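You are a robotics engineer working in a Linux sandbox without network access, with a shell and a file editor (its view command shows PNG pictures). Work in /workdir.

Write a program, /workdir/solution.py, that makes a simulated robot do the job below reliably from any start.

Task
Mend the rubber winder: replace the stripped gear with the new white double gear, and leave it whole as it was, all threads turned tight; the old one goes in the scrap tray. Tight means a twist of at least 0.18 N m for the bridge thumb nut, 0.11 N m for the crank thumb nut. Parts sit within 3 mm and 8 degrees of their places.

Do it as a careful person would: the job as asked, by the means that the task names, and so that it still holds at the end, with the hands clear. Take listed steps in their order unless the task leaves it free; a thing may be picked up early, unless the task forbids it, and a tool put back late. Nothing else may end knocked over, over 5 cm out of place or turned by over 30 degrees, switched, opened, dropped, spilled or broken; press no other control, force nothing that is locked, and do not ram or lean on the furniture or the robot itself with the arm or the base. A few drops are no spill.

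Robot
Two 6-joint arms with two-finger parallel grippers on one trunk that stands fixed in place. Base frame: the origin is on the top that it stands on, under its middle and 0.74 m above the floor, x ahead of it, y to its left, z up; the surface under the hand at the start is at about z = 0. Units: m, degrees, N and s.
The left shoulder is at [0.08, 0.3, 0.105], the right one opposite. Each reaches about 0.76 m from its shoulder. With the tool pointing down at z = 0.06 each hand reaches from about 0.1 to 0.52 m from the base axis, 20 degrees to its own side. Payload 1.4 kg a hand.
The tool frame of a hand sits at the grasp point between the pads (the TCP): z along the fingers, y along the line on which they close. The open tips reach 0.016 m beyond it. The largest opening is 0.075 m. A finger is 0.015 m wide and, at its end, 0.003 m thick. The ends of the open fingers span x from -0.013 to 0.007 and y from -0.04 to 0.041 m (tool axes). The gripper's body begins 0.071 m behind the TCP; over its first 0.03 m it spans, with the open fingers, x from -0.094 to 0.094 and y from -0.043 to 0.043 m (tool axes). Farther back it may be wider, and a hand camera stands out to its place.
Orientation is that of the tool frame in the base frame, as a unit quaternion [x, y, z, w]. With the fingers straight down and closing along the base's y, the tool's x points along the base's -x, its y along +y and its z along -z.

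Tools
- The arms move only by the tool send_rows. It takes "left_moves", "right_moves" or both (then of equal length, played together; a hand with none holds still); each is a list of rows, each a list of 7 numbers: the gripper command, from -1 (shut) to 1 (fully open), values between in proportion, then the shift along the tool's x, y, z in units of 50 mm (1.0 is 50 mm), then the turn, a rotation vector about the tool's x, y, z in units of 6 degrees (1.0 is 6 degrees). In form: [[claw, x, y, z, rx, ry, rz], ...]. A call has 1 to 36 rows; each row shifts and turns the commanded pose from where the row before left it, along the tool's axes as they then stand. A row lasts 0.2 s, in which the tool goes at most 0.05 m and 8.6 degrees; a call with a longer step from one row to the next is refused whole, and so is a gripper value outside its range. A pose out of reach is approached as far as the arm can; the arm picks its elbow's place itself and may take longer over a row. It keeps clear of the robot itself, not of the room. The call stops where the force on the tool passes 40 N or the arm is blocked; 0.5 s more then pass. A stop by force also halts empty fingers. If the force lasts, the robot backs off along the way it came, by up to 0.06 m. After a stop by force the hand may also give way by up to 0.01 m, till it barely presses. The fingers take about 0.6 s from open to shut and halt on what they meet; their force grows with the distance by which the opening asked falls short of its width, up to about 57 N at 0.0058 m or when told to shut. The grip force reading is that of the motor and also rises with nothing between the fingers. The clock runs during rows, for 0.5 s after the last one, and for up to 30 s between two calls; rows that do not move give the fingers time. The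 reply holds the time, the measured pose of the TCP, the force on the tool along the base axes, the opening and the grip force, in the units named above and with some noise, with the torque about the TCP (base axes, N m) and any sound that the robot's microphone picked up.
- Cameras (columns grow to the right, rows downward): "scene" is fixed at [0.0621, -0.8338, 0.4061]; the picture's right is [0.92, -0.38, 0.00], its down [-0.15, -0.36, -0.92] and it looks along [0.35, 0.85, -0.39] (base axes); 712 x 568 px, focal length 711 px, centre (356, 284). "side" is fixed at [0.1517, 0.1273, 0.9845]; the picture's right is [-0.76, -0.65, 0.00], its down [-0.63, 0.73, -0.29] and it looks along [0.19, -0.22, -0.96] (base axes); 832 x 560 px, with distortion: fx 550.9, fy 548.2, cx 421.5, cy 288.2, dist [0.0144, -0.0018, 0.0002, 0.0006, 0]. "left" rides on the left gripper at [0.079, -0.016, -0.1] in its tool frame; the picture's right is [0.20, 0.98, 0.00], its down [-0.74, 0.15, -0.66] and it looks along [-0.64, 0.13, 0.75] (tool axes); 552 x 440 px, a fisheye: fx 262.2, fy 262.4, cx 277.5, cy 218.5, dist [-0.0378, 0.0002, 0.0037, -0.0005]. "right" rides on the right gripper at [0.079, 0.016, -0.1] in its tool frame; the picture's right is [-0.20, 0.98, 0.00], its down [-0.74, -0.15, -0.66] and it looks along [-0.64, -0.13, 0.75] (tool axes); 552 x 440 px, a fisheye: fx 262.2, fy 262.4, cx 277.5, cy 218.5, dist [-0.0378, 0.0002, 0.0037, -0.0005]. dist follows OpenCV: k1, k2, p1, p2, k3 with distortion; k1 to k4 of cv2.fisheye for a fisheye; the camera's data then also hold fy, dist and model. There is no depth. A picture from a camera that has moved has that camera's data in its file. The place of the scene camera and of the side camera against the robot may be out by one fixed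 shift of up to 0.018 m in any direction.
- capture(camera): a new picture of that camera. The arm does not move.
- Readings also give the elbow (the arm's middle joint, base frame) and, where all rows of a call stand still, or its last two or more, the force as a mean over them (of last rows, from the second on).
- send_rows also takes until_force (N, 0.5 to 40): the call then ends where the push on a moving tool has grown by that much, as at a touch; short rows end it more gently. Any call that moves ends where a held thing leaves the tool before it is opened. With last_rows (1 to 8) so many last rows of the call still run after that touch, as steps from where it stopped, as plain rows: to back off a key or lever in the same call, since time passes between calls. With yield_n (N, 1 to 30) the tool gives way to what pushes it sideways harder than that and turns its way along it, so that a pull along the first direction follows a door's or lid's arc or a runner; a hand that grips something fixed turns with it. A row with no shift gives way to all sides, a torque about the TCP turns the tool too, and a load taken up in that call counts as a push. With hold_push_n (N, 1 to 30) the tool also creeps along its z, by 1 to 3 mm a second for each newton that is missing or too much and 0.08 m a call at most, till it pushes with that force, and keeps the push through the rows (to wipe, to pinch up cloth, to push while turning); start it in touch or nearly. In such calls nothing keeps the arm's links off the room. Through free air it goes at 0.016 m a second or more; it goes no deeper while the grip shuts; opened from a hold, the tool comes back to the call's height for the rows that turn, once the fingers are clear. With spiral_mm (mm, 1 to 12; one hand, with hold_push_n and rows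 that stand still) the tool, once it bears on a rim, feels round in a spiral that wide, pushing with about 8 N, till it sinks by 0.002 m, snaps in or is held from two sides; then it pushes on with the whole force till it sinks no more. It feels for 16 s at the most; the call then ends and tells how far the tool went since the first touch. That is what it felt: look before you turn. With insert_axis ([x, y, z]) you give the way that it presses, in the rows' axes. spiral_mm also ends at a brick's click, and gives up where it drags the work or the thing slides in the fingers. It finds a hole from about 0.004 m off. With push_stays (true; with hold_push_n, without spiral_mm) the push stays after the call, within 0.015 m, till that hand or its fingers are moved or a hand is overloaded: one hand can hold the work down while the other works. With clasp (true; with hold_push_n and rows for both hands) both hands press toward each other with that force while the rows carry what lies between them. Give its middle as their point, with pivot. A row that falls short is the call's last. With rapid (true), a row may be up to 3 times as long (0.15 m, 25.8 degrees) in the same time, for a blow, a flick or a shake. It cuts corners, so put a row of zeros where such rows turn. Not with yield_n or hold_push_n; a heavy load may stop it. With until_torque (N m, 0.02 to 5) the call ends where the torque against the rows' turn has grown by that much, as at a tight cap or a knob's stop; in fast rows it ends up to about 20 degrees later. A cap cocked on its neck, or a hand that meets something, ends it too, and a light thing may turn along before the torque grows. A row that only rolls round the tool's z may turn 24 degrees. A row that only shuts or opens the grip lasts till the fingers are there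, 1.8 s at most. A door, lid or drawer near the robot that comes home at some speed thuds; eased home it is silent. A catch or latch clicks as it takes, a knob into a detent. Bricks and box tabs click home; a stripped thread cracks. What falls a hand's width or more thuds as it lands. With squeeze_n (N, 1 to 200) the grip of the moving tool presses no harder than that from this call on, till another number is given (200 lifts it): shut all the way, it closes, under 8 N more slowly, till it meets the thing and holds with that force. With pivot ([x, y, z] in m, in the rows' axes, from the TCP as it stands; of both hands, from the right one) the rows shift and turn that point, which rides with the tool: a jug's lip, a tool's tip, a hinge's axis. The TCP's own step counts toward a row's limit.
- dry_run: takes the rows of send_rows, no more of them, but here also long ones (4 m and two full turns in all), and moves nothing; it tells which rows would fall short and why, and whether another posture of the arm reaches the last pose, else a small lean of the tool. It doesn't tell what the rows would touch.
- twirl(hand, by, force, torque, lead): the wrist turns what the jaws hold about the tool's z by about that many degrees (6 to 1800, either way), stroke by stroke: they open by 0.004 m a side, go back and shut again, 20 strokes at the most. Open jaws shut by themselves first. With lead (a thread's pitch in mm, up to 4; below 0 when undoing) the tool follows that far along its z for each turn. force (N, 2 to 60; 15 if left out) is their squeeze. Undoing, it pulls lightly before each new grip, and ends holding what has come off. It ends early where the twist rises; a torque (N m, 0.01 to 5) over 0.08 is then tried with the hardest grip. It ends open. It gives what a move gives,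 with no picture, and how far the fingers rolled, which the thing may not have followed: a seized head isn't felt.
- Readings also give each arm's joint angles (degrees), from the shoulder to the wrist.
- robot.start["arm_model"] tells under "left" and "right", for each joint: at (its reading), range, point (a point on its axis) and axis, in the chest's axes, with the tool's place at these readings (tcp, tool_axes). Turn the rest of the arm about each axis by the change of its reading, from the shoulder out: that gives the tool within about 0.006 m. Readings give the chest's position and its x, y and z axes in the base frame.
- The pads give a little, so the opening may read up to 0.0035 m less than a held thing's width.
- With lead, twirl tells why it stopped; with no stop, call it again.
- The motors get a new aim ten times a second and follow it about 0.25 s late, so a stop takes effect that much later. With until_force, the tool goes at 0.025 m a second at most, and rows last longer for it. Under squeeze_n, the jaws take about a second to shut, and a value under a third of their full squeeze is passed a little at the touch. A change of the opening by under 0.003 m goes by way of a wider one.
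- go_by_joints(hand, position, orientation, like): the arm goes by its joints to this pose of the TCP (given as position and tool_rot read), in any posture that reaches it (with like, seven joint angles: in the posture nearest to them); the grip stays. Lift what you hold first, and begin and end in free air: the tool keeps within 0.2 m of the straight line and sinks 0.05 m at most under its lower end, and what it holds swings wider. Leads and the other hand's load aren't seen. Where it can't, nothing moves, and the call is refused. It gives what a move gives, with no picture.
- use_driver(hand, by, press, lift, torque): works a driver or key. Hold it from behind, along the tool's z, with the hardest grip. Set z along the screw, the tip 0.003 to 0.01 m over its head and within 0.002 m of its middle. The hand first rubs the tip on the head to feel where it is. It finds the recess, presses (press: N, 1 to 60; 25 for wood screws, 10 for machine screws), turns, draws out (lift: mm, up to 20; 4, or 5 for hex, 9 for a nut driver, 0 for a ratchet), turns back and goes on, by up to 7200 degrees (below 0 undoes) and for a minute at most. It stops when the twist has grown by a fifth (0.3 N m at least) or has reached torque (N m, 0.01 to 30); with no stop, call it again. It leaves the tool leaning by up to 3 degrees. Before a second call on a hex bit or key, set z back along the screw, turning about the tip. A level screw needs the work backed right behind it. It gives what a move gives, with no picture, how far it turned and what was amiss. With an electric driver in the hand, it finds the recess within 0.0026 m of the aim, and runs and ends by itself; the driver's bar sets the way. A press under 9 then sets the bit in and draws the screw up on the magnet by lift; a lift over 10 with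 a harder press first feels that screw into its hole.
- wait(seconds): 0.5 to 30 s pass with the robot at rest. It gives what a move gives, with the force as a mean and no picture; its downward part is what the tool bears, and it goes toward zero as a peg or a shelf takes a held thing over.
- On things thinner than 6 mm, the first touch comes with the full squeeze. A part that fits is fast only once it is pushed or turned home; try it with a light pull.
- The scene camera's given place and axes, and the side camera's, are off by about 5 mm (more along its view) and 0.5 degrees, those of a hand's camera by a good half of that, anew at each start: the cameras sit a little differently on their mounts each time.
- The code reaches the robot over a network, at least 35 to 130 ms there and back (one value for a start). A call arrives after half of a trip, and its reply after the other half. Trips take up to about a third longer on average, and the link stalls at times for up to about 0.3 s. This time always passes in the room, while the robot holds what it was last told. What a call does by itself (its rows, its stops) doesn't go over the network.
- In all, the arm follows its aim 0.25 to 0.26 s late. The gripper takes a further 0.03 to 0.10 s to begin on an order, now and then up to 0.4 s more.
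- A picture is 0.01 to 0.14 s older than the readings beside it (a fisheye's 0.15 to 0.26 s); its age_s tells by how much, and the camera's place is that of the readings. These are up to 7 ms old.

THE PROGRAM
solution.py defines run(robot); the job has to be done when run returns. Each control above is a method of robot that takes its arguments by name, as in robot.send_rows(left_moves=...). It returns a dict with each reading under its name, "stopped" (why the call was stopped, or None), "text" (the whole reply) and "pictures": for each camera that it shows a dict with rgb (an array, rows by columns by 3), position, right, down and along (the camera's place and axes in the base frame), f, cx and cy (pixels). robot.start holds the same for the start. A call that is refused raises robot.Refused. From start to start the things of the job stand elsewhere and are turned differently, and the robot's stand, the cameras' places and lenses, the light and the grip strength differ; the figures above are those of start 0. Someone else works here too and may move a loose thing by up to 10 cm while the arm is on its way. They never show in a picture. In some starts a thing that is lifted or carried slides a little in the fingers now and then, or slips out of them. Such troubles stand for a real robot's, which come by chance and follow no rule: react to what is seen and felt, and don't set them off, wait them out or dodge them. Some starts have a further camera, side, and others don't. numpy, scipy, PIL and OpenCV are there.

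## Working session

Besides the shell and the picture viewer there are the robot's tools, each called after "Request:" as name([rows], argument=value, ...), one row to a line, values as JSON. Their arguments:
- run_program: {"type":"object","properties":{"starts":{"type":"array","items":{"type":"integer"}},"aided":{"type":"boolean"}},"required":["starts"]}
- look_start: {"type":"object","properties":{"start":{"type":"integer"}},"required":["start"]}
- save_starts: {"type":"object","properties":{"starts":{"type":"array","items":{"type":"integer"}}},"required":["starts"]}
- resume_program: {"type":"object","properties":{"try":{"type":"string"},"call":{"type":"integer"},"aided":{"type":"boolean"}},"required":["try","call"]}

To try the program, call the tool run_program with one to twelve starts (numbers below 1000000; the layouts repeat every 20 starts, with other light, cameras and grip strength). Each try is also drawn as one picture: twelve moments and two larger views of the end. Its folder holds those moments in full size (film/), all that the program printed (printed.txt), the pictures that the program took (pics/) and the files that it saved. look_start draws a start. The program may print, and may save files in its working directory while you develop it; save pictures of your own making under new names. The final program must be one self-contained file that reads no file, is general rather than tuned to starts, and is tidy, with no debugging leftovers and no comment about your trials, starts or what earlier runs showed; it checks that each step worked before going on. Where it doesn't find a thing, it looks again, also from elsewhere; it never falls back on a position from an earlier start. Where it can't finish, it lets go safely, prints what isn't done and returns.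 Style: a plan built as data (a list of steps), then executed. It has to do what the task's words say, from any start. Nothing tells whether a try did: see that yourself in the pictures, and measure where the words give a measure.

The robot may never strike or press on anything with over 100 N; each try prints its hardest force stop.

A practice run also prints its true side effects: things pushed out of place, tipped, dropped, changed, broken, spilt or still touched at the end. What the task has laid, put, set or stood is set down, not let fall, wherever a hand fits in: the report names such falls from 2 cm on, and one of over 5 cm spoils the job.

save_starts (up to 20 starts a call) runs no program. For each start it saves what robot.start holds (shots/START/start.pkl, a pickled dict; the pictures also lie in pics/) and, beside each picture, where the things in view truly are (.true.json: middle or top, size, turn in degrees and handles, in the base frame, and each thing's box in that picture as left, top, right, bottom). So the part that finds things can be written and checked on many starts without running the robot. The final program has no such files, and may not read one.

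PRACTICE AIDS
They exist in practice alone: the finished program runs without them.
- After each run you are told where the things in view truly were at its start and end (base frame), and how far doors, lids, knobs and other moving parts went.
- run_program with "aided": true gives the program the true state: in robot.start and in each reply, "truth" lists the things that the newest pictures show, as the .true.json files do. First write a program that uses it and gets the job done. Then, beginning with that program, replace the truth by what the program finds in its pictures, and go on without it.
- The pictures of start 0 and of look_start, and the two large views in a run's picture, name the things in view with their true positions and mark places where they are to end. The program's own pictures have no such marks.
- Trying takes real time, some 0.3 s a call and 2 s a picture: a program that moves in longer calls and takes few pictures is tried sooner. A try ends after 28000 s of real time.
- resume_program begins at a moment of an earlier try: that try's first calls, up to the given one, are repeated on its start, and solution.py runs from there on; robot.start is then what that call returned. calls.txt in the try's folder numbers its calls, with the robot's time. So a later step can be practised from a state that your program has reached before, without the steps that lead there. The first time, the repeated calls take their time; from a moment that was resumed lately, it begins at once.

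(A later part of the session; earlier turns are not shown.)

Request:
run_program(starts=[3,4,5,6,9,15,2,14], aided=true)

```text
start 3: the program ran to its end; ended at 612 s after 245 calls; force stops 0; side effects: winder bridge is still touched; picture: runs/017_start3/film.png
truly, at the start (base frame, m): pinion middle [0.355, -0.12, 0.068], turned -90.0 degrees; white double gear middle [0.228, -0.278, 0.019], turned 159.0 degrees; drive gear middle [0.355, -0.2, 0.082], turned -90.0 degrees; gear bridge middle [0.355, -0.171, 0.086], turned -90.0 degrees; crank middle [0.355, -0.174, 0.115], turned -90.0 degrees; bridge thumb nut middle [0.355, -0.094, 0.096], turned -90.0 degrees; bridge thumb nut middle [0.355, -0.248, 0.096], turned -90.0 degrees; crank thumb nut middle [0.355, -0.2, 0.123], turned -90.0 degrees; stripped gear middle [0.355, -0.16, 0.063], turned -90.0 degrees; scrap tray top [0.325, 0.16, 0.013], turned -90.0 degrees; winder frame middle [0.355, -0.17, 0.071], turned -90.0 degrees; winder board middle [0.395, -0.17, 0.014], turned -90.0 degrees; scrap tray middle [0.325, 0.16, 0.022], turned -90.0 degrees; winder leaflet middle [0.685, -0.17, 0.133], turned -90.0 degrees; ring weight middle [0.335, -0.71, 0.01], turned -90.0 degrees
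truly, at the end (base frame, m): pinion middle [0.354, -0.12, 0.068], turned -90.0 degrees; white double gear middle [0.228, -0.278, 0.019], turned 159.0 degrees; drive gear middle [0.355, -0.2, 0.082], turned -89.0 degrees; gear bridge middle [0.354, -0.171, 0.088], turned -90.0 degrees; crank middle [0.324, 0.025, 0.035], turned -90.0 degrees; bridge thumb nut middle [0.473, -0.378, 0.016], turned 6.0 degrees; bridge thumb nut middle [0.355, -0.248, 0.102], turned -45.0 degrees; crank thumb nut middle [0.434, -0.309, 0.016], turned 25.0 degrees; stripped gear middle [0.354, -0.16, 0.063], turned -90.0 degrees; scrap tray top [0.299, 0.177, 0.013], turned -58.0 degrees; winder frame middle [0.354, -0.17, 0.071], turned -90.0 degrees; winder board middle [0.395, -0.17, 0.014], turned -90.0 degrees; scrap tray middle [0.299, 0.177, 0.022], turned -58.0 degrees; winder leaflet middle [0.685, -0.17, 0.133], turned -90.0 degrees
187 park right nut the right nut has slipped out
211 park right nut the jaws missed the right nut
245 park right nut the right nut keeps getting lost

start 4: the program ran to its end; ended at 866 s after 335 calls; force stops 0; side effects: none; picture: runs/017_start4/film.png
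truly, at the start (base frame, m): pinion middle [0.305, -0.12, 0.068], turned -90.0 degrees; white double gear middle [0.197, -0.257, 0.019], turned 137.0 degrees; drive gear middle [0.305, -0.2, 0.082], turned -90.0 degrees; gear bridge middle [0.305, -0.171, 0.086], turned -90.0 degrees; crank middle [0.305, -0.174, 0.115], turned -90.0 degrees; bridge thumb nut middle [0.305, -0.094, 0.096], turned -90.0 degrees; bridge thumb nut middle [0.305, -0.248, 0.096], turned -90.0 degrees; crank thumb nut middle [0.305, -0.2, 0.123], turned -90.0 degrees; stripped gear middle [0.305, -0.16, 0.063], turned -90.0 degrees; scrap tray top [0.275, 0.16, 0.013], turned -90.0 degrees; winder board middle [0.345, -0.17, 0.014], turned -90.0 degrees; winder frame middle [0.305, -0.17, 0.071], turned -90.0 degrees; scrap tray middle [0.275, 0.16, 0.022], turned -90.0 degrees; winder leaflet middle [0.635, -0.17, 0.133], turned -90.0 degrees; ring weight middle [0.285, -0.71, 0.01], turned -90.0 degrees
truly, at the end (base frame, m): pinion middle [0.304, -0.12, 0.068], turned -91.0 degrees; white double gear middle [0.197, -0.257, 0.019], turned 138.0 degrees; drive gear middle [0.202, -0.149, 0.038], turned -65.0 degrees; spacer collar middle [0.392, -0.119, 0.014], turned -132.0 degrees; gear bridge middle [0.391, -0.311, 0.026], turned 178.0 degrees; crank middle [0.275, 0.025, 0.035], turned -90.0 degrees; bridge thumb nut middle [0.443, -0.312, 0.016], turned -4.0 degrees; bridge thumb nut middle [0.345, -0.309, 0.016], turned -43.0 degrees; crank thumb nut middle [0.434, -0.193, 0.016], turned 45.0 degrees; stripped gear middle [0.212, -0.051, 0.019], turned -104.0 degrees; scrap tray top [0.275, 0.16, 0.013], turned -90.0 degrees; scrap tray middle [0.275, 0.16, 0.022], turned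 -90.0 degrees; winder frame middle [0.304, -0.17, 0.071], turned -90.0 degrees; winder board middle [0.345, -0.17, 0.014], turned -90.0 degrees
298 put_on new gear the jaws missed the new gear
320 put_on new gear the new gear is not to be found
335 put_on new gear the new gear is not to be found

start 5: the program ran to its end; ended at 930 s after 298 calls; force stops 0; side effects: none; picture: runs/017_start5/film.png
truly, at the start (base frame, m): pinion middle [0.355, -0.12, 0.068], turned -90.0 degrees; white double gear middle [0.249, -0.399, 0.019], turned -125.0 degrees; drive gear middle [0.355, -0.2, 0.082], turned -90.0 degrees; gear bridge middle [0.355, -0.171, 0.086], turned -90.0 degrees; crank middle [0.355, -0.174, 0.115], turned -90.0 degrees; bridge thumb nut middle [0.355, -0.094, 0.096], turned -90.0 degrees; bridge thumb nut middle [0.355, -0.248, 0.096], turned -90.0 degrees; crank thumb nut middle [0.355, -0.2, 0.123], turned -90.0 degrees; stripped gear middle [0.355, -0.16, 0.063], turned -90.0 degrees; scrap tray top [0.325, 0.16, 0.013], turned -90.0 degrees; winder frame middle [0.355, -0.17, 0.071], turned -90.0 degrees; winder board middle [0.395, -0.17, 0.014], turned -90.0 degrees; scrap tray middle [0.325, 0.16, 0.022], turned -90.0 degrees; winder leaflet middle [0.685, -0.17, 0.133], turned -90.0 degrees; ring weight middle [0.335, -0.71, 0.01], turned -90.0 degrees; ring weight middle [0.27, -0.71, 0.01], turned -90.0 degrees
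truly, at the end (base frame, m): pinion middle [0.355, -0.12, 0.068], turned -125.0 degrees; white double gear middle [0.249, -0.399, 0.019], turned -125.0 degrees; drive gear middle [0.253, -0.222, 0.038], turned -88.0 degrees; spacer collar middle [0.247, -0.149, 0.014], turned -117.0 degrees; gear bridge middle [0.426, -0.37, 0.026], turned 169.0 degrees; crank middle [0.325, 0.025, 0.035], turned -91.0 degrees; bridge thumb nut middle [0.474, -0.378, 0.016], turned 14.0 degrees; bridge thumb nut middle [0.375, -0.36, 0.016], turned 83.0 degrees; crank thumb nut middle [0.435, -0.31, 0.016], turned 24.0 degrees; stripped gear middle [0.355, -0.16, 0.063], turned -77.0 degrees; scrap tray top [0.325, 0.16, 0.013], turned -90.0 degrees; scrap tray middle [0.325, 0.16, 0.022], turned -90.0 degrees; ring weight middle [0.335, -0.71, 0.01], turned -90.0 degrees; ring weight middle [0.27, -0.71, 0.01], turned -90.0 degrees; winder frame middle [0.355, -0.17, 0.071], turned -90.0 degrees; winder board middle [0.395, -0.17, 0.014], turned -90.0 degrees
262 park old gear the old gear is not to be found
280 park old gear the old gear is not to be found
298 park old gear the old gear is not to be found

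start 6: the program ran to its end; ended at 199 s after 81 calls; force stops 0; side effects: none; picture: runs/017_start6/film.png
truly, at the start (base frame, m): pinion middle [0.355, -0.12, 0.068], turned -90.0 degrees; white double gear middle [0.232, -0.269, 0.019], turned 118.0 degrees; drive gear middle [0.355, -0.2, 0.082], turned -90.0 degrees; gear bridge middle [0.355, -0.171, 0.086], turned -90.0 degrees; crank middle [0.355, -0.174, 0.115], turned -90.0 degrees; bridge thumb nut middle [0.355, -0.094, 0.096], turned -90.0 degrees; bridge thumb nut middle [0.355, -0.248, 0.096], turned -90.0 degrees; crank thumb nut middle [0.355, -0.2, 0.123], turned -90.0 degrees; stripped gear middle [0.355, -0.16, 0.063], turned -90.0 degrees; scrap tray top [0.325, 0.16, 0.013], turned -90.0 degrees; winder frame middle [0.355, -0.17, 0.071], turned -90.0 degrees; winder board middle [0.395, -0.17, 0.014], turned -90.0 degrees; scrap tray middle [0.325, 0.16, 0.022], turned -90.0 degrees; winder leaflet middle [0.685, -0.17, 0.133], turned -90.0 degrees; glider wing board middle [0.36, -0.075, -0.093], turned -90.0 degrees; ring weight middle [0.335, -0.71, 0.01], turned -90.0 degrees
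truly, at the end (base frame, m): pinion middle [0.355, -0.12, 0.068], turned -90.0 degrees; white double gear middle [0.232, -0.269, 0.019], turned 118.0 degrees; drive gear middle [0.355, -0.2, 0.082], turned -90.0 degrees; gear bridge middle [0.355, -0.171, 0.086], turned -90.0 degrees; crank middle [0.325, 0.03, 0.039], turned -90.0 degrees; bridge thumb nut middle [0.355, -0.094, 0.096], turned -90.0 degrees; bridge thumb nut middle [0.355, -0.248, 0.096], turned -90.0 degrees; crank thumb nut middle [0.435, -0.311, 0.016], turned 25.0 degrees; stripped gear middle [0.355, -0.16, 0.063], turned -90.0 degrees; scrap tray top [0.325, 0.16, 0.013], turned -90.0 degrees; scrap tray middle [0.325, 0.16, 0.022], turned -90.0 degrees; winder frame middle [0.355, -0.17, 0.071], turned -90.0 degrees; winder board middle [0.395, -0.17, 0.014], turned -90.0 degrees; glider wing board middle [0.36, -0.075, -0.093], turned -90.0 degrees; winder leaflet middle [0.685, -0.17, 0.133], turned -90.0 degrees
79 rest_crank crank the crank is not on its rest
81 rest_crank crank a place is out of reach
81 rest_crank crank a place is out of reach

start 9: the program ran to its end; ended at 810 s after 369 calls; force stops 0; side effects: winder collar is still touched; picture: runs/017_start9/film.png
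truly, at the start (base frame, m): pinion middle [0.355, -0.17, 0.068], turned -90.0 degrees; white double gear middle [0.326, -0.377, 0.019], turned 69.0 degrees; drive gear middle [0.355, -0.25, 0.082], turned -90.0 degrees; gear bridge middle [0.355, -0.221, 0.086], turned -90.0 degrees; crank middle [0.355, -0.224, 0.115], turned -90.0 degrees; bridge thumb nut middle [0.355, -0.144, 0.096], turned -90.0 degrees; bridge thumb nut middle [0.355, -0.298, 0.096], turned -90.0 degrees; crank thumb nut middle [0.355, -0.25, 0.123], turned -90.0 degrees; stripped gear middle [0.355, -0.21, 0.063], turned -90.0 degrees; scrap tray top [0.325, 0.11, 0.013], turned -90.0 degrees; winder frame middle [0.355, -0.22, 0.071], turned -90.0 degrees; winder board middle [0.395, -0.22, 0.014], turned -90.0 degrees; scrap tray middle [0.325, 0.11, 0.022], turned -90.0 degrees; winder leaflet middle [0.685, -0.22, 0.133], turned -90.0 degrees
truly, at the end (base frame, m): pinion middle [0.355, -0.17, 0.068], turned -53.0 degrees; white double gear middle [0.355, -0.21, 0.063], turned 87.0 degrees; drive gear middle [0.355, -0.25, 0.082], turned -87.0 degrees; spacer collar middle [0.355, -0.21, 0.084], turned -89.0 degrees; gear bridge middle [0.327, -0.468, 0.026], turned 146.0 degrees; crank middle [0.324, -0.024, 0.035], turned -90.0 degrees; bridge thumb nut middle [0.368, -0.496, 0.016], turned -11.0 degrees; bridge thumb nut middle [0.283, -0.439, 0.016], turned 29.0 degrees; crank thumb nut middle [0.36, -0.189, 0.072], turned -168.0 degrees; stripped gear middle [0.254, -0.065, 0.019], turned -109.0 degrees; scrap tray top [0.325, 0.11, 0.013], turned -90.0 degrees; winder frame middle [0.355, -0.22, 0.071], turned -90.0 degrees; winder board middle [0.395, -0.22, 0.014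], turned -90.0 degrees; scrap tray middle [0.325, 0.11, 0.022], turned -90.0 degrees; winder leaflet middle [0.685, -0.22, 0.133], turned -90.0 degrees
271 put_on new gear the jaws missed the new gear
339 put_on spacer the spacer does not go home
355 put_on spacer the spacer does not go home
369 put_on spacer the spacer does not go home

start 15: the program ran to its end; ended at 908 s after 450 calls; force stops 0; side effects: winder collar is still touched; winder collar does not stay where it was left; picture: runs/017_start15/film.png
truly, at the start (base frame, m): pinion middle [0.305, -0.02, 0.068], turned -90.0 degrees; white double gear middle [0.307, -0.319, 0.019], turned -168.0 degrees; drive gear middle [0.305, -0.1, 0.082], turned -90.0 degrees; gear bridge middle [0.305, -0.071, 0.086], turned -90.0 degrees; crank middle [0.305, -0.074, 0.115], turned -90.0 degrees; bridge thumb nut middle [0.305, 0.006, 0.096], turned -90.0 degrees; bridge thumb nut middle [0.305, -0.148, 0.096], turned -90.0 degrees; crank thumb nut middle [0.305, -0.1, 0.123], turned -90.0 degrees; stripped gear middle [0.305, -0.06, 0.063], turned -90.0 degrees; scrap tray top [0.275, 0.26, 0.013], turned -90.0 degrees; scrap tray middle [0.275, 0.26, 0.022], turned -90.0 degrees; winder board middle [0.345, -0.07, 0.014], turned -90.0 degrees; winder frame middle [0.305, -0.07, 0.071], turned -90.0 degrees; winder leaflet middle [0.635, -0.07, 0.133], turned -90.0 degrees; ring weight middle [0.285, -0.61, 0.01], turned -90.0 degrees; ring weight middle [0.22, -0.61, 0.01], turned -90.0 degrees
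truly, at the end (base frame, m): pinion middle [0.305, -0.02, 0.068], turned -90.0 degrees; white double gear middle [0.305, -0.06, 0.063], turned -90.0 degrees; drive gear middle [0.305, -0.1, 0.082], turned -91.0 degrees; spacer collar middle [0.305, -0.06, 0.085], turned -87.0 degrees; gear bridge middle [0.416, -0.191, 0.026], turned -161.0 degrees; crank middle [0.276, 0.124, 0.035], turned -90.0 degrees; bridge thumb nut middle [0.464, -0.175, 0.016], turned 16.0 degrees; bridge thumb nut middle [0.365, -0.208, 0.016], turned 62.0 degrees; crank thumb nut middle [0.186, -0.101, 0.016], turned 58.0 degrees; stripped gear middle [0.213, 0.046, 0.019], turned -92.0 degrees; scrap tray top [0.275, 0.26, 0.013], turned -90.0 degrees; winder frame middle [0.305, -0.07, 0.071], turned -90.0 degrees; winder board middle [0.345, -0.07, 0.014], turned -90.0 degrees; scrap tray middle [0.275, 0.26, 0.022], turned -90.0 degrees; winder leaflet middle [0.635, -0.07, 0.133], turned -90.0 degrees
412 put_on spacer the spacer does not go home
430 put_on spacer the spacer does not go home
450 put_on spacer the spacer does not go home

start 2: the program ran to its end; ended at 807 s after 391 calls; force stops 0; side effects: winder collar is still touched; picture: runs/017_start2/film.png
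truly, at the start (base frame, m): pinion middle [0.305, -0.12, 0.068], turned -90.0 degrees; white double gear middle [0.303, -0.381, 0.019], turned -56.0 degrees; drive gear middle [0.305, -0.2, 0.082], turned -90.0 degrees; gear bridge middle [0.305, -0.171, 0.086], turned -90.0 degrees; crank middle [0.305, -0.174, 0.115], turned -90.0 degrees; bridge thumb nut middle [0.305, -0.094, 0.096], turned -90.0 degrees; bridge thumb nut middle [0.305, -0.248, 0.096], turned -90.0 degrees; crank thumb nut middle [0.305, -0.2, 0.123], turned -90.0 degrees; stripped gear middle [0.305, -0.16, 0.063], turned -90.0 degrees; scrap tray top [0.275, 0.16, 0.013], turned -90.0 degrees; winder board middle [0.345, -0.17, 0.014], turned -90.0 degrees; winder frame middle [0.305, -0.17, 0.071], turned -90.0 degrees; scrap tray middle [0.275, 0.16, 0.022], turned -90.0 degrees; winder leaflet middle [0.635, -0.17, 0.133], turned -90.0 degrees; ring weight middle [0.285, -0.71, 0.01], turned -90.0 degrees
truly, at the end (base frame, m): pinion middle [0.304, -0.12, 0.068], turned -90.0 degrees; white double gear middle [0.304, -0.16, 0.063], turned 20.0 degrees; drive gear middle [0.304, -0.2, 0.082], turned -89.0 degrees; spacer collar middle [0.304, -0.16, 0.084], turned -87.0 degrees; gear bridge middle [0.412, -0.308, 0.026], turned 179.0 degrees; crank middle [0.276, 0.025, 0.035], turned -90.0 degrees; bridge thumb nut middle [0.466, -0.31, 0.016], turned -4.0 degrees; bridge thumb nut middle [0.361, -0.307, 0.016], turned -9.0 degrees; crank thumb nut middle [0.433, -0.192, 0.016], turned 44.0 degrees; stripped gear middle [0.207, -0.002, 0.019], turned -98.0 degrees; scrap tray top [0.275, 0.16, 0.013], turned -90.0 degrees; winder frame middle [0.304, -0.17, 0.071], turned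 -90.0 degrees; winder board middle [0.345, -0.17, 0.014], turned -90.0 degrees; scrap tray middle [0.275, 0.16, 0.022], turned -90.0 degrees; winder leaflet middle [0.635, -0.17, 0.133], turned -90.0 degrees
313 put_on spacer the spacer does not go home
361 put_on spacer the spacer does not go home
391 put_on spacer the spacer does not go home

start 14: the program ran to its end; ended at 1583 s after 726 calls; force stops 0; side effects: none; picture: runs/017_start14/film.png
truly, at the start (base frame, m): pinion middle [0.355, -0.12, 0.068], turned -90.0 degrees; white double gear middle [0.263, -0.35, 0.019], turned 12.0 degrees; drive gear middle [0.355, -0.2, 0.082], turned -90.0 degrees; gear bridge middle [0.355, -0.171, 0.086], turned -90.0 degrees; crank middle [0.355, -0.174, 0.115], turned -90.0 degrees; bridge thumb nut middle [0.355, -0.094, 0.096], turned -90.0 degrees; bridge thumb nut middle [0.355, -0.248, 0.096], turned -90.0 degrees; crank thumb nut middle [0.355, -0.2, 0.123], turned -90.0 degrees; stripped gear middle [0.355, -0.16, 0.063], turned -90.0 degrees; scrap tray top [0.325, 0.16, 0.013], turned -90.0 degrees; winder frame middle [0.355, -0.17, 0.071], turned -90.0 degrees; winder board middle [0.395, -0.17, 0.014], turned -90.0 degrees; scrap tray middle [0.325, 0.16, 0.022], turned -90.0 degrees; winder leaflet middle [0.685, -0.17, 0.133], turned -90.0 degrees; ring weight middle [0.335, -0.71, 0.01], turned -90.0 degrees; ring weight middle [0.27, -0.71, 0.01], turned -90.0 degrees
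truly, at the end (base frame, m): pinion middle [0.355, -0.12, 0.068], turned -90.0 degrees; white double gear middle [0.355, -0.159, 0.063], turned 90.0 degrees; drive gear middle [0.355, -0.2, 0.082], turned -89.0 degrees; gear bridge middle [0.355, -0.17, 0.086], turned -90.0 degrees; crank middle [0.355, -0.174, 0.115], turned -89.0 degrees; bridge thumb nut middle [0.355, -0.094, 0.096], turned 25.0 degrees; bridge thumb nut middle [0.355, -0.248, 0.096], turned -53.0 degrees; crank thumb nut middle [0.355, -0.2, 0.123], turned 48.0 degrees; stripped gear middle [0.325, 0.16, 0.023], turned -83.0 degrees; scrap tray top [0.325, 0.16, 0.013], turned -90.0 degrees; winder frame middle [0.355, -0.17, 0.071], turned -90.0 degrees; winder board middle [0.395, -0.17, 0.014], turned -90.0 degrees; scrap tray middle [0.325, 0.16, 0.022], turned -90.0 degrees; ring weight middle [0.27, -0.71, 0.01], turned -90.0 degrees; ring weight middle [0.335, -0.71, 0.01], turned -90.0 degrees; bare wing panel middle [0.139, -0.695, 0.014], turned 90.0 degrees
343 put_on spacer the spacer does not go home
565 put_on crank the crank does not go onto its pin
688 scrap old gear the old gear does not stand as it was put
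709 scrap old gear the old gear is not to be found
726 scrap old gear the old gear is not to be found
```

```bash
cd /workdir; for d in runs/017_*; do echo "## $d"; grep -E "TROUBLE|SAYS|gave up|crash|NO GRID" $d/events.txt | cut -c1-160; grep "==" $d/events.txt | tail -1; done
```

```text
## runs/017_start14
343 TROUBLE the spacer does not go home
565 TROUBLE the crank does not go onto its pin
688 TROUBLE the old gear does not stand as it was put
709 TROUBLE the old gear is not to be found
726 TROUBLE the old gear is not to be found
== gave up: call 726 t 1583 cpu 195
== gave up: call 726 t 1583 cpu 195
## runs/017_start15
412 TROUBLE the spacer does not go home
430 TROUBLE the spacer does not go home
450 TROUBLE the spacer does not go home
== gave up: call 450 t 908 cpu 79
== gave up: call 450 t 908 cpu 79
## runs/017_start2
313 TROUBLE the spacer does not go home
361 TROUBLE the spacer does not go home
391 TROUBLE the spacer does not go home
== gave up: call 391 t 807 cpu 76
== gave up: call 391 t 807 cpu 76
## runs/017_start3
187 TROUBLE the right nut has slipped out
211 TROUBLE the jaws missed the right nut
245 TROUBLE the right nut keeps getting lost
== gave up: call 245 t 612 cpu 57
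== gave up: call 245 t 612 cpu 57
## runs/017_start4
298 TROUBLE the jaws missed the new gear
320 TROUBLE the new gear is not to be found
335 TROUBLE the new gear is not to be found
== gave up: call 335 t 866 cpu 226
== gave up: call 335 t 866 cpu 226
## runs/017_start5
262 TROUBLE the old gear is not to be found
280 TROUBLE the old gear is not to be found
298 TROUBLE the old gear is not to be found
== gave up: call 298 t 930 cpu 277
== gave up: call 298 t 930 cpu 277
## runs/017_start6
79 TROUBLE the crank is not on its rest
81 TROUBLE a place is out of reach
81 TROUBLE a place is out of reach
== gave up: call 81 t 198 cpu 23
== gave up: call 81 t 198 cpu 23
## runs/017_start9
271 TROUBLE the jaws missed the new gear
339 TROUBLE the spacer does not go home
355 TROUBLE the spacer does not go home
369 TROUBLE the spacer does not go home
== gave up: call 369 t 810 cpu 78
== gave up: call 369 t 810 cpu 78
```

```bash
cd /workdir; sed -n '/== park old gear/,$p' runs/017_start14/events.txt | grep -v "   miss" | cut -c1-150 | awk 'NR<=200'
```

```text
== park old gear: call 266 t 627 cpu 53
268 match new gear [-92.1 -180.0 9.0] y-78.2 t0.0 s0.75 c0.91 T[-92 -180 9.0] y102 t0
273 match new gear [-92.1 -179.9 9.0] y-78.2 t0.0 s0.76 c0.93 T[-92 -180 9.0] y102 t0
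276 match new gear [-92.4 -179.3 9.0] y-77.9 t0.4 s0.60 cNone T[-92 -179 9.0] y102 t2
278 grasp new gear [-90.1 -179.8 30.9] y-77.9 t0.7 s0.60/0.68 slid [0.5 0.0 0.2 -0.2 -1.9 0.3] op21.3 T[-90 -180 31.0] y102 t2
280 grasp new gear [-0.4 8.1 100.4] y-0.2 t1.6 s0.59/0.66 slid [0.1 0.4 0.2 1.4 -0.5 0.1] op21.3 T[0 8 101.0] y-180 t3
284 grasp new gear [-0.6 10.5 100.2] y-0.1 t1.8 s0.62/0.65 slid [0.1 0.4 0.2 1.4 -0.5 0.1] op21.3 T[0 11 100.0] y-180 t3
287 grasp new gear [0.3 10.1 100.4] y-0.1 t1.9 s0.62/0.68 slid [0.1 0.4 0.2 1.3 -0.5 0.1] op21.3 T[0 10 101.0] y-180 t3
289 grasp new gear [-0.2 9.8 85.7] y-0.1 t0.8 s0.59/0.62 slid [0.1 0.4 0.1 1.4 -0.5 0.1] op21.3 T[0 10 86.0] y-180 t1
289 probe new gear [-0.2 -0.2 -5.3 -0.3 0.7 -0.1] F [-2.0, 0.2, -0.4]
290 seat new gear [0.2 -0.1 0.7 0.1 -0.1 -0.1] F [2.1, 1.5, 1.3]
293 match new gear [0.0 10.0 53.1] y0.1 t0.1 s0.79 c0.64 T[0 10 53.0] y-180 t0
== put_on new gear: call 293 t 676 cpu 59
295 match drive gear [-100.9 -30.0 9.0] y6.3 t0.0 s0.65 c1.0 T[-101 -30 9.0] y6 t0
297 match drive gear [-100.9 -30.0 9.0] y6.3 t0.0 s0.65 c1.0 T[-101 -30 9.0] y6 t0
300 match drive gear [-100.3 -30.8 9.0] y5.7 t0.2 s0.62 cNone T[-101 -31 9.0] y6 t1
302 grasp drive gear [-98.7 -29.9 31.0] y5.7 t0.9 s0.59/0.59 slid [0.3 0.2 0.1 0.5 -0.5 0.2] op16.1 T[-100 -30 31.0] y6 t2
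304 grasp drive gear [-1.7 -29.0 141.2] y0.3 t2.2 s0.58/0.59 slid [0.3 0.3 0.1 0.5 -0.6 0.2] op16.1 T[-3 -30 142.0] y1 t3
306 grasp drive gear [-1.5 -30.4 141.1] y0.3 t2.2 s0.59/0.58 slid [0.2 0.2 0.0 0.4 -0.5 0.3] op16.1 T[-2 -31 141.0] y1 t3
308 grasp drive gear [-0.1 -29.6 126.6] y0.4 t0.7 s0.59/0.59 slid [0.2 0.2 0.0 0.3 -0.4 0.2] op16.1 T[0 -29 127.0] y1 t0
308 probe drive gear [-0.1 0.4 -5.4 -0.4 0.6 0.4] F [-1.2, -0.4, -1.0]
309 seat drive gear [0.0 0.3 0.6 -0.1 -0.2 -0.0] F [-0.1, -0.2, 1.5]
312 match drive gear [0.0 -30.0 53.0] y-0.2 t0.0 s0.65 c0.99 T[0 -30 53.0] y0 t0
== put_on drive gear: call 312 t 708 cpu 63
314 match spacer [-90.1 36.9 9.0] y-30.8 t0.0 s0.71 c1.0 T[-90 37 9.0] y-29 t0
316 match spacer [-90.2 36.9 9.0] y-30.8 t0.0 s0.64 c1.0 T[-90 37 9.0] y-29 t0
319 match spacer [-89.9 36.6 9.0] y-30.8 t0.3 s0.46 cNone T[-90 37 9.0] y-29 t0
321 grasp spacer [-89.1 37.3 30.3] y-30.8 t0.7 s0.48/0.76 slid [-0.9 -0.8 1.5 -4.5 5.5 -0.0] op11.6 T[-89 37 32.0] y-29 t1
323 grasp spacer [-0.2 11.6 102.3] y-0.5 t2.4 s0.57/0.55 slid [-0.0 -0.1 -0.0 -0.2 0.2 -0.0] op11.6 T[0 12 101.0] y2 t9
325 grasp spacer [-0.2 11.1 102.3] y-0.6 t2.3 s0.54/0.56 slid [0.1 -0.0 0.0 0.3 0.1 0.0] op11.6 T[0 11 101.0] y2 t9
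327 grasp spacer [0.0 10.7 102.3] y-0.6 t2.3 s0.59/0.56 slid [-0.0 0.0 0.1 0.3 0.1 0.0] op11.6 T[0 11 101.0] y2 t8
329 grasp spacer [-0.1 10.5 92.4] y-0.6 t0.2 s0.67/0.61 slid [0.5 1.5 -0.8 9.8 -3.6 0.0] op11.6 T[0 11 91.0] y1 t7
329 probe spacer [-0.1 0.5 1.4 -0.1 -0.2 -0.2] F [-3.5, -1.8, 4.2]
331 grasp spacer [-0.3 10.4 98.3] y-0.6 t0.1 s0.62/0.60 slid [0.6 1.4 -0.9 9.4 -3.5 -0.0] op11.6 T[-1 11 97.0] y1 t7
333 grasp spacer [1.2 10.3 102.8] y-0.4 t2.3 s0.57/0.66 slid [0.6 1.5 -0.8 10.2 -3.6 0.0] op11.6 T[1 11 102.0] y2 t8
335 grasp spacer [0.4 10.5 102.7] y-0.5 t2.1 s0.62/0.59 slid [-0.1 -0.1 0.0 -0.7 0.4 -0.0] op11.6 T[0 11 102.0] y2 t8
337 grasp spacer [-0.0 9.3 85.7] y-0.5 t1.2 s0.56/0.61 slid [0.5 1.2 -0.7 8.6 -3.1 0.0] op11.6 T[0 10 85.0] y2 t6
337 probe spacer [-0.0 -0.7 -5.3 -0.9 0.8 -0.0] F [-0.9, -1.2, 0.8]
338 seat spacer [0.4 -1.2 9.5 0.3 -1.3 -0.1] F [1.5, 1.3, 6.9]
339 seat spacer [-0.2 -0.1 8.9 0.3 -1.3 4.1] F [-2.2, -1.8, 6.9]
340 seat spacer [0.5 -1.8 8.4 -0.1 -1.0 -4.1] F [-1.6, -1.2, 7.5]
341 seat spacer [-0.3 0.0 7.9 0.2 -1.3 7.9] F [-2.2, -0.7, 7.3]
342 seat spacer [0.6 -1.8 7.2 -0.2 -1.0 -7.6] F [-1.1, -0.8, 6.3]
343 TROUBLE the spacer does not go home
345 grasp spacer [2.2 10.3 100.8] y-0.1 t1.5 s0.69/0.68 slid [0.5 1.4 -0.7 9.4 -3.3 0.0] op11.5 T[1 10 100.0] y2 t7
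347 grasp spacer [-0.1 10.2 101.3] y-0.4 t1.8 s0.66/0.71 slid [0.5 1.4 -0.6 10.5 -3.7 0.0] op11.5 T[0 11 100.0] y2 t8
349 grasp spacer [0.0 9.3 86.4] y-0.5 t1.0 s0.54/0.69 slid [0.4 1.2 -0.8 8.5 -3.1 0.0] op11.5 T[0 10 85.0] y2 t5
349 probe spacer [0.4 0.5 -5.4 7.9 -2.4 0.0] F [-0.2, 0.1, 0.3]
350 seat spacer [0.3 -0.3 0.3 0.2 -0.5 0.2] F [-2.5, -2.2, 0.0]
353 match spacer [0.0 10.0 74.1] y-0.2 t0.1 s0.54 c1.0 T[0 10 73.0] y2 t0
== put_on spacer: call 353 t 763 cpu 70
355 match bridge [70.1 -189.2 23.0] y-100.5 t0.0 s0.98 c1.0 T[70 -189 23.5] y-100 t0
357 match bridge [70.1 -189.2 23.0] y-100.5 t0.0 s0.96 c1.0 T[70 -189 23.5] y-100 t0
360 match bridge [70.5 -187.1 23.0] y-100.5 t0.2 s0.97 cNone T[70 -187 23.5] y-100 t1
362 grasp bridge [69.7 -186.8 39.9] y-100.5 t1.1 s0.94/0.93 slid [-0.0 0.1 0.2 -0.2 0.0 0.0] op35.0 T[69 -187 40.5] y-100 t1
365 grasp bridge [-3.8 -2.7 138.2] y0.2 t6.4 s0.90/0.87 slid [0.0 -0.0 0.2 0.2 -0.1 0.0] op35.0 T[-4 -3 138.5] y0 t7
368 grasp bridge [-1.6 -1.6 138.2] y0.3 t6.9 s0.89/0.87 slid [-0.0 -0.0 0.1 0.1 -0.1 0.0] op35.0 T[-2 -2 138.5] y0 t7
370 grasp bridge [-0.1 -0.7 99.8] y0.5 t0.4 s0.87/0.87 slid [-0.1 -0.1 0.1 -0.3 -0.2 0.0] op35.0 T[0 -1 98.5] y0 t0
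370 probe bridge [-0.1 0.3 -5.2 -0.3 0.2 0.5] F [-1.0, -0.6, -0.9]
371 seat bridge [0.0 -0.0 1.1 0.1 0.1 0.1] F [2.2, 2.1, 4.8]
374 match bridge [-0.1 -1.0 83.7] y0.3 t0.2 s0.79 c1.0 T[0 -1 84.5] y0 t0
== put_on bridge: call 374 t 802 cpu 75
377 match right nut [22.0 -180.8 9.0] y23.0 t0.0 s0.98 c1.0 T[22 -181 9.0] y44 t0
380 match right nut [22.1 -180.3 9.0] y23.0 t0.3 s0.94 cNone T[22 -180 9.0] y44 t0
382 grasp right nut [22.3 -180.2 27.6] y23.0 t0.8 s0.93/0.92 slid [-0.1 0.1 -0.1 0.3 0.7 -0.0] op24.7 T[22 -180 28.0] y44 t1
384 grasp right nut [-1.2 -77.6 113.1] y42.2 t1.6 s0.83/0.85 slid [-0.1 0.0 -0.1 -0.1 0.8 0.0] op24.7 T[-1 -78 113.0] y63 t2
386 grasp right nut [-0.8 -77.1 112.9] y42.2 t1.6 s0.82/0.82 slid [-0.1 0.0 -0.1 -0.0 0.7 -0.0] op24.7 T[-1 -77 113.0] y63 t2
388 grasp right nut [-0.7 -77.6 113.0] y42.2 t1.5 s0.80/0.81 slid [-0.1 0.0 -0.1 -0.0 0.7 0.0] op24.7 T[-1 -78 113.0] y63 t2
390 grasp right nut [-0.5 -78.7 113.0] y42.2 t1.6 s0.82/0.83 slid [-0.1 0.0 -0.0 -0.0 0.6 0.0] op24.8 T[0 -79 113.0] y63 t2
392 grasp right nut [-0.4 -78.5 99.5] y42.3 t1.5 s0.85/0.86 slid [-0.1 -0.1 -0.1 0.0 0.6 -0.0] op24.8 T[0 -78 100.0] y63 t1
392 probe right nut [-0.4 -0.5 -5.5 -0.8 1.3 0.2] F [-1.0, -0.4, -0.8]
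393 seat right nut [0.2 -0.5 6.5 -0.1 -0.3 0.2] F [3.3, 0.8, 3.1]
396 match right nut [0.0 -78.0 94.7] y42.3 t0.3 s0.95 c1.0 T[0 -78 95.0] y63 t0
== put_on right nut: call 396 t 838 cpu 81
398 match right nut [0.2 -77.9 94.5] y42.3 t0.3 s0.93 c1.0 T[0 -78 95.0] y63 t0
401 stroke 0 twist -0.038 gf 14.6
402 match right nut [0.1 -78.0 94.1] y42.3 t0.3 s0.91 c1.0 T[0 -78 95.0] y-60 t0
404 stroke 1 twist -0.049 gf 14.1
406 stroke 2 twist -0.080 gf 14.1
408 stroke 3 twist -0.066 gf 9.9
409 match right nut [0.0 -78.0 93.0] y42.3 t0.3 s0.93 c1.0 T[0 -78 94.0] y-74 t0
411 stroke 4 twist -0.074 gf 9.1
413 stroke 5 twist -0.050 gf 12.4
415 stroke 6 twist -0.046 gf 12.4
416 match right nut [0.0 -78.0 92.0] y42.3 t0.2 s0.93 c1.0 T[0 -78 93.0] y-82 t0
418 stroke 7 twist -0.028 gf 12.5
420 stroke 8 twist -0.058 gf 13.4
422 stroke 9 twist -0.050 gf 13.9
423 match right nut [0.1 -78.0 91.0] y42.3 t0.3 s0.91 c1.0 T[0 -78 92.0] y-90 t0
425 stroke 10 twist -0.037 gf 14.5
427 stroke 11 twist -0.030 gf 13.8
429 stroke 12 twist -0.064 gf 10.6
430 match right nut [0.0 -78.0 90.0] y42.3 t0.2 s0.93 c1.0 T[0 -78 91.0] y-102 t0
432 stroke 13 twist -0.044 gf 8.8
434 stroke 14 twist -0.050 gf 13.7
436 stroke 15 twist -0.030 gf 12.9
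437 match right nut [0.0 -78.0 88.9] y42.3 t0.2 s0.90 c1.0 T[0 -78 89.0] y-112 t0
439 stroke 16 twist -0.025 gf 13.4
441 stroke 17 twist -0.211 gf 13.7
444 tighten 16 19.8 twist -0.422 gf 32.7
447 match right nut [-0.0 -77.9 88.4] y0.0 t0.3 s0.85 c1.0 T[0 -78 89.0] y37 t0
== screw right nut: call 447 t 965 cpu 86
449 match left nut [118.6 -198.6 9.0] y-45.1 t0.0 s0.99 c1.0 T[119 -199 9.0] y96 t0
451 match left nut [118.6 -198.6 9.0] y-45.1 t0.0 s0.96 c1.0 T[119 -199 9.0] y96 t0
454 match left nut [118.6 -198.6 9.0] y-45.1 t0.0 s0.96 c1.0 T[119 -199 9.0] y96 t0
457 match left nut [119.8 -198.6 9.0] y-45.1 t0.1 s0.96 cNone T[120 -198 10.0] y96 t0
459 grasp left nut [122.9 -199.0 32.2] y-45.1 t0.4 s0.96/0.96 slid [-0.0 0.0 0.0 0.1 0.3 -0.0] op24.1 T[122 -199 33.0] y96 t1
461 grasp left nut [0.9 73.8 112.1] y-0.9 t1.3 s0.89/0.89 slid [-0.2 -0.0 0.1 -0.4 0.7 -0.0] op24.1 T[1 74 113.0] y141 t2
463 grasp left nut [-0.4 75.8 112.0] y-0.9 t1.0 s0.86/0.86 slid [-0.1 -0.0 0.0 -0.4 0.4 0.0] op24.1 T[-1 76 112.0] y141 t2
465 grasp left nut [0.7 76.5 101.2] y-0.9 t0.6 s0.89/0.89 slid [-0.2 -0.1 0.0 -0.5 0.6 0.0] op24.1 T[1 77 102.0] y141 t0
465 probe left nut [0.7 0.5 -3.8 -0.4 0.4 0.1] F [0.7, 0.0, 0.7]
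466 seat left nut [0.5 0.2 6.3 0.3 -0.2 -0.1] F [3.9, 2.8, 4.6]
469 match left nut [0.0 76.0 94.8] y-1.1 t0.2 s0.94 c1.0 T[0 76 95.0] y141 t0
== put_on left nut: call 469 t 999 cpu 91
472 match left nut [-0.2 76.1 94.5] y-1.1 t0.2 s0.94 c1.0 T[0 76 95.0] y141 t0
475 stroke 0 twist -0.024 gf 14.2
476 match left nut [0.0 76.0 94.0] y-1.1 t0.2 s0.85 c0.97 T[0 76 94.0] y-68 t0
478 stroke 1 twist -0.064 gf 14.0
480 stroke 2 twist -0.035 gf 14.1
482 stroke 3 twist -0.042 gf 13.5
483 match left nut [0.0 76.0 92.2] y-1.1 t0.1 s0.92 c0.91 T[0 76 93.0] y28 t0
485 stroke 4 twist -0.055 gf 12.8
487 stroke 5 twist -0.043 gf 14.8
489 stroke 6 twist -0.053 gf 14.1
490 match left nut [0.0 76.0 90.5] y-1.1 t0.1 s0.97 c0.84 T[0 76 91.0] y127 t0
492 stroke 7 twist -0.033 gf 14.5
494 stroke 8 twist -0.082 gf 13.9
496 stroke 9 twist -0.064 gf 13.8
497 match left nut [0.0 76.0 88.7] y-1.1 t0.1 s0.90 c0.84 T[0 76 89.0] y-143 t0
499 stroke 10 twist -0.070 gf 15.5
502 tighten 126 128.6 twist -0.360 gf 32.3
505 match left nut [-0.0 76.0 88.7] y-0.0 t0.1 s0.89 c1.0 T[0 76 89.0] y115 t0
== screw left nut: call 505 t 1114 cpu 95
507 match crank [-30.7 169.0 9.0] y0.1 t0.0 s0.58 c1.0 T[-31 170 9.5] y0 t0
513 match crank [-30.8 169.0 9.0] y-0.0 t0.0 s0.59 c1.0 T[-31 170 9.5] y0 t0
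515 match crank [-30.8 169.0 9.0] y-0.2 t0.0 s0.58 c1.0 T[-31 170 9.5] y0 t0
518 match crank [-30.7 169.6 9.0] y0.3 t0.3 s0.55 cNone T[-31 170 9.5] y0 t0
520 grasp crank [-30.9 169.2 25.3] y0.4 t0.8 s0.62/0.62 slid [0.0 0.1 0.1 0.2 0.1 0.1] op18.7 T[-31 168 25.5] y0 t1
522 big correction [-1.2 0.6 3.8 0.6 -0.2 -0.0]
522 grasp crank [-2.9 -28.1 141.8] y0.1 t5.8 s0.57/0.52 slid [-0.0 -0.1 -0.0 -0.4 0.3 0.0] op18.7 T[-5 -28 142.5] y0 t6
524 grasp crank [-2.6 -30.2 141.5] y-0.0 t5.7 s0.58/0.61 slid [-0.1 0.1 0.0 0.3 0.3 0.2] op18.7 T[-5 -30 141.5] y-1 t6
526 grasp crank [-0.2 -29.0 110.9] y0.0 t0.4 s0.59/0.61 slid [-0.1 0.1 -0.1 0.3 0.3 0.2] op18.7 T[-0 -28 110.5] y-1 t1
526 probe crank [-0.2 1.0 -0.1 -0.3 0.2 0.0] F [-3.9, -1.9, 3.5]
528 grasp crank [1.0 -28.7 139.8] y0.0 t0.4 s0.60/0.61 slid [-0.1 0.0 0.0 0.1 0.3 0.1] op18.7 T[1 -28 139.5] y-1 t1
530 grasp crank [-1.8 -29.5 140.1] y0.1 t5.7 s0.60/0.61 slid [-0.1 0.0 0.0 0.0 0.4 0.2] op18.7 T[-4 -30 140.5] y-1 t6
535 grasp crank [-1.8 -30.0 139.9] y0.1 t5.7 s0.61/0.60 slid [-0.1 0.1 0.0 0.2 0.3 0.2] op18.7 T[-4 -30 140.5] y-1 t6
537 grasp crank [-1.9 -30.2 139.9] y0.1 t5.6 s0.61/0.61 slid [-0.1 0.0 -0.0 0.2 0.3 0.2] op18.7 T[-4 -30 140.5] y-1 t6
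539 grasp crank [0.3 -29.3 110.8] y0.1 t0.5 s0.61/0.60 slid [-0.1 0.0 -0.1 0.1 0.3 0.2] op18.7 T[1 -30 110.5] y0 t1
539 probe crank [0.3 0.7 -0.2 -0.3 0.4 0.1] F [-2.9, -0.7, 2.7]
541 grasp crank [-0.9 -29.8 139.5] y0.1 t1.0 s0.57/0.56 slid [-0.1 -0.0 -0.0 -0.0 0.3 0.1] op18.7 T[-1 -30 139.5] y0 t1
543 grasp crank [-2.2 -31.2 140.5] y-0.1 t5.5 s0.61/0.58 slid [-0.0 0.0 0.1 0.0 0.3 0.1] op18.7 T[-4 -31 140.5] y-1 t5
545 grasp crank [-0.3 -30.2 111.0] y-0.2 t0.8 s0.61/0.60 slid [-0.1 0.0 -0.1 0.1 0.3 0.2] op18.7 T[-0 -30 110.5] y-1 t1
545 probe crank [-0.3 -0.2 -0.0 -0.1 0.8 -0.2] F [-2.8, -1.1, 3.2]
547 grasp crank [0.6 -30.0 140.4] y-0.1 t1.1 s0.55/0.57 slid [-0.1 0.0 -0.0 0.1 0.3 0.1] op18.7 T[1 -29 140.5] y-1 t1
549 grasp crank [-2.1 -29.8 141.7] y0.2 t5.7 s0.62/0.62 slid [-0.0 -0.0 0.0 -0.1 0.3 0.0] op18.7 T[-4 -30 142.5] y0 t6
551 grasp crank [-2.1 -30.3 141.6] y0.1 t5.6 s0.62/0.62 slid [-0.0 0.0 0.1 -0.0 0.3 0.1] op18.7 T[-4 -30 141.5] y0 t6
553 grasp crank [-0.0 -29.4 110.8] y0.1 t0.5 s0.60/0.61 slid [-0.1 0.0 -0.1 0.0 0.2 0.2] op18.7 T[0 -30 110.5] y0 t1
553 probe crank [-0.0 0.6 -0.2 -0.2 0.4 0.1] F [-2.7, -1.3, 3.3]
555 grasp crank [0.3 -29.4 140.8] y0.2 t1.0 s0.57/0.58 slid [-0.1 0.0 0.0 -0.0 0.4 0.1] op18.7 T[0 -30 140.5] y0 t1
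557 grasp crank [-3.1 -31.3 139.6] y0.2 t5.6 s0.57/0.57 slid [-0.0 0.1 0.0 0.2 0.2 0.1] op18.7 T[-5 -31 139.5] y-1 t6
559 grasp crank [-2.6 -31.0 139.6] y0.2 t5.6 s0.58/0.59 slid [-0.0 0.0 0.1 0.1 0.2 0.2] op18.7 T[-5 -31 140.5] y-1 t6
561 grasp crank [-2.2 -30.9 139.7] y0.3 t5.7 s0.59/0.60 slid [-0.0 0.0 -0.0 0.1 0.2 0.2] op18.7 T[-5 -32 140.5] y0 t6
563 grasp crank [-0.3 -29.9 110.9] y0.3 t0.1 s0.64/0.62 slid [-0.1 -0.0 -0.1 -0.1 0.2 0.1] op18.7 T[0 -30 110.5] y0 t1
563 probe crank [-0.3 0.1 -0.1 0.0 0.1 0.3] F [-2.0, 0.1, 1.9]
565 grasp crank [0.0 -29.9 140.8] y0.3 t0.4 s0.56/0.58 slid [-0.1 0.0 -0.0 -0.0 0.3 0.1] op18.7 T[0 -30 140.5] y0 t1
565 TROUBLE the crank does not go onto its pin
567 grasp crank [0.4 -29.8 147.0] y0.3 t0.1 s0.61/0.62 slid [-0.1 -0.0 -0.0 -0.1 0.3 0.1] op18.7 T[0 -30 146.5] y0 t1
569 grasp crank [-2.4 -30.5 141.9] y0.1 t5.7 s0.60/0.61 slid [-0.0 0.0 0.0 -0.0 0.2 0.1] op18.7 T[-5 -31 142.5] y-1 t6
571 grasp crank [-0.2 -29.5 104.4] y0.0 t1.7 s0.64/0.64 slid [-0.0 -0.0 -0.0 -0.1 0.1 0.1] op18.7 T[1 -29 104.5] y-1 t2
571 probe crank [-0.2 0.5 -6.6 -0.3 1.7 0.0] F [-2.4, -0.9, -0.8]
572 seat crank [0.7 -0.2 2.3 0.1 -0.4 0.0] F [1.9, 1.0, 0.7]
573 seat crank [0.1 0.5 0.3 0.1 -0.3 4.3] F [-2.4, -0.7, 0.7]
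576 match crank [0.0 -30.0 90.1] y0.8 t1.9 s0.61 c1.0 T[0 -29 89.5] y1 t2
== put_on crank: call 576 t 1218 cpu 107
578 match crank nut [79.5 -130.0 9.0] y-18.8 t0.0 s0.94 c1.0 T[80 -130 9.0] y120 t0
584 match crank nut [79.5 -130.1 9.0] y-18.8 t0.0 s0.92 c1.0 T[80 -130 9.0] y120 t0
590 match crank nut [79.5 -130.1 9.0] y-18.8 t0.0 s0.91 c1.0 T[80 -130 9.0] y120 t0
594 match crank nut [79.5 -130.0 9.0] y-18.8 t0.0 s0.94 c1.0 T[80 -130 9.0] y120 t0
597 match crank nut [81.2 -129.1 9.0] y-18.8 t0.0 s0.90 cNone T[81 -129 10.0] y120 t0
599 grasp crank nut [84.5 -128.9 28.7] y-18.8 t0.0 s0.83/0.84 slid [-0.1 0.0 0.0 0.1 0.5 0.0] op20.9 T[84 -129 30.0] y120 t0
601 grasp crank nut [2.3 -30.9 143.1] y0.4 t2.6 s0.87/0.91 slid [-0.6 -0.2 0.2 -0.8 2.3 -0.0] op20.9 T[1 -31 145.0] y139 t3
604 grasp crank nut [-1.2 -30.0 143.2] y0.5 t1.9 s0.85/0.86 slid [-0.3 -0.1 0.1 -0.5 1.3 -0.0] op20.9 T[-2 -30 145.0] y140 t2
606 grasp crank nut [-1.2 -29.8 143.3] y0.5 t1.9 s0.86/0.88 slid [-0.5 -0.1 0.2 -0.7 1.8 -0.0] op20.9 T[-2 -30 145.0] y140 t2
608 grasp crank nut [-0.7 -30.9 143.3] y0.6 t1.8 s0.85/0.87 slid [-0.3 -0.1 0.1 -0.4 1.0 0.0] op20.9 T[-1 -31 145.0] y140 t2
610 grasp crank nut [-0.6 -31.0 143.5] y0.3 t1.8 s0.85/0.89 slid [-0.3 -0.1 0.1 -0.3 1.1 -0.0] op20.9 T[-1 -31 145.0] y139 t2
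612 grasp crank nut [1.2 -30.0 125.4] y0.3 t1.9 s0.82/0.84 slid [-0.3 -0.0 0.3 -0.3 1.2 0.0] op20.9 T[1 -30 127.0] y139 t1
612 probe crank nut [1.2 0.0 -6.6 -0.5 1.8 0.3] F [-2.9, -1.5, -1.3]
613 seat crank nut [0.5 1.0 4.8 -0.2 0.2 -0.1] F [3.3, 3.2, 3.4]
616 match crank nut [-0.0 -29.9 121.2] y-0.0 t0.4 s0.81 c1.0 T[0 -30 122.0] y139 t0
== put_on crank nut: call 616 t 1283 cpu 114
619 match crank nut [-0.2 -30.0 122.0] y-0.0 t0.4 s0.82 c1.0 T[0 -30 122.0] y139 t0
622 match crank nut [-0.3 -30.0 122.0] y-0.0 t0.4 s0.83 c1.0 T[0 -30 122.0] y139 t0
624 match crank nut [-0.2 -30.0 122.0] y-0.0 t0.4 s0.83 c1.0 T[0 -30 122.0] y139 t0
627 stroke 0 twist -0.020 gf 14.4
628 match crank nut [0.0 -30.0 120.6] y-0.0 t0.1 s0.79 c1.0 T[0 -30 121.0] y-71 t0
630 stroke 1 twist -0.095 gf 13.7
632 stroke 2 twist -0.086 gf 14.2
634 stroke 3 twist -0.084 gf 14.0
635 match crank nut [0.0 -30.0 118.9] y-0.0 t0.1 s0.69 c1.0 T[0 -30 120.0] y20 t0
637 stroke 4 twist -0.033 gf 15.5
```

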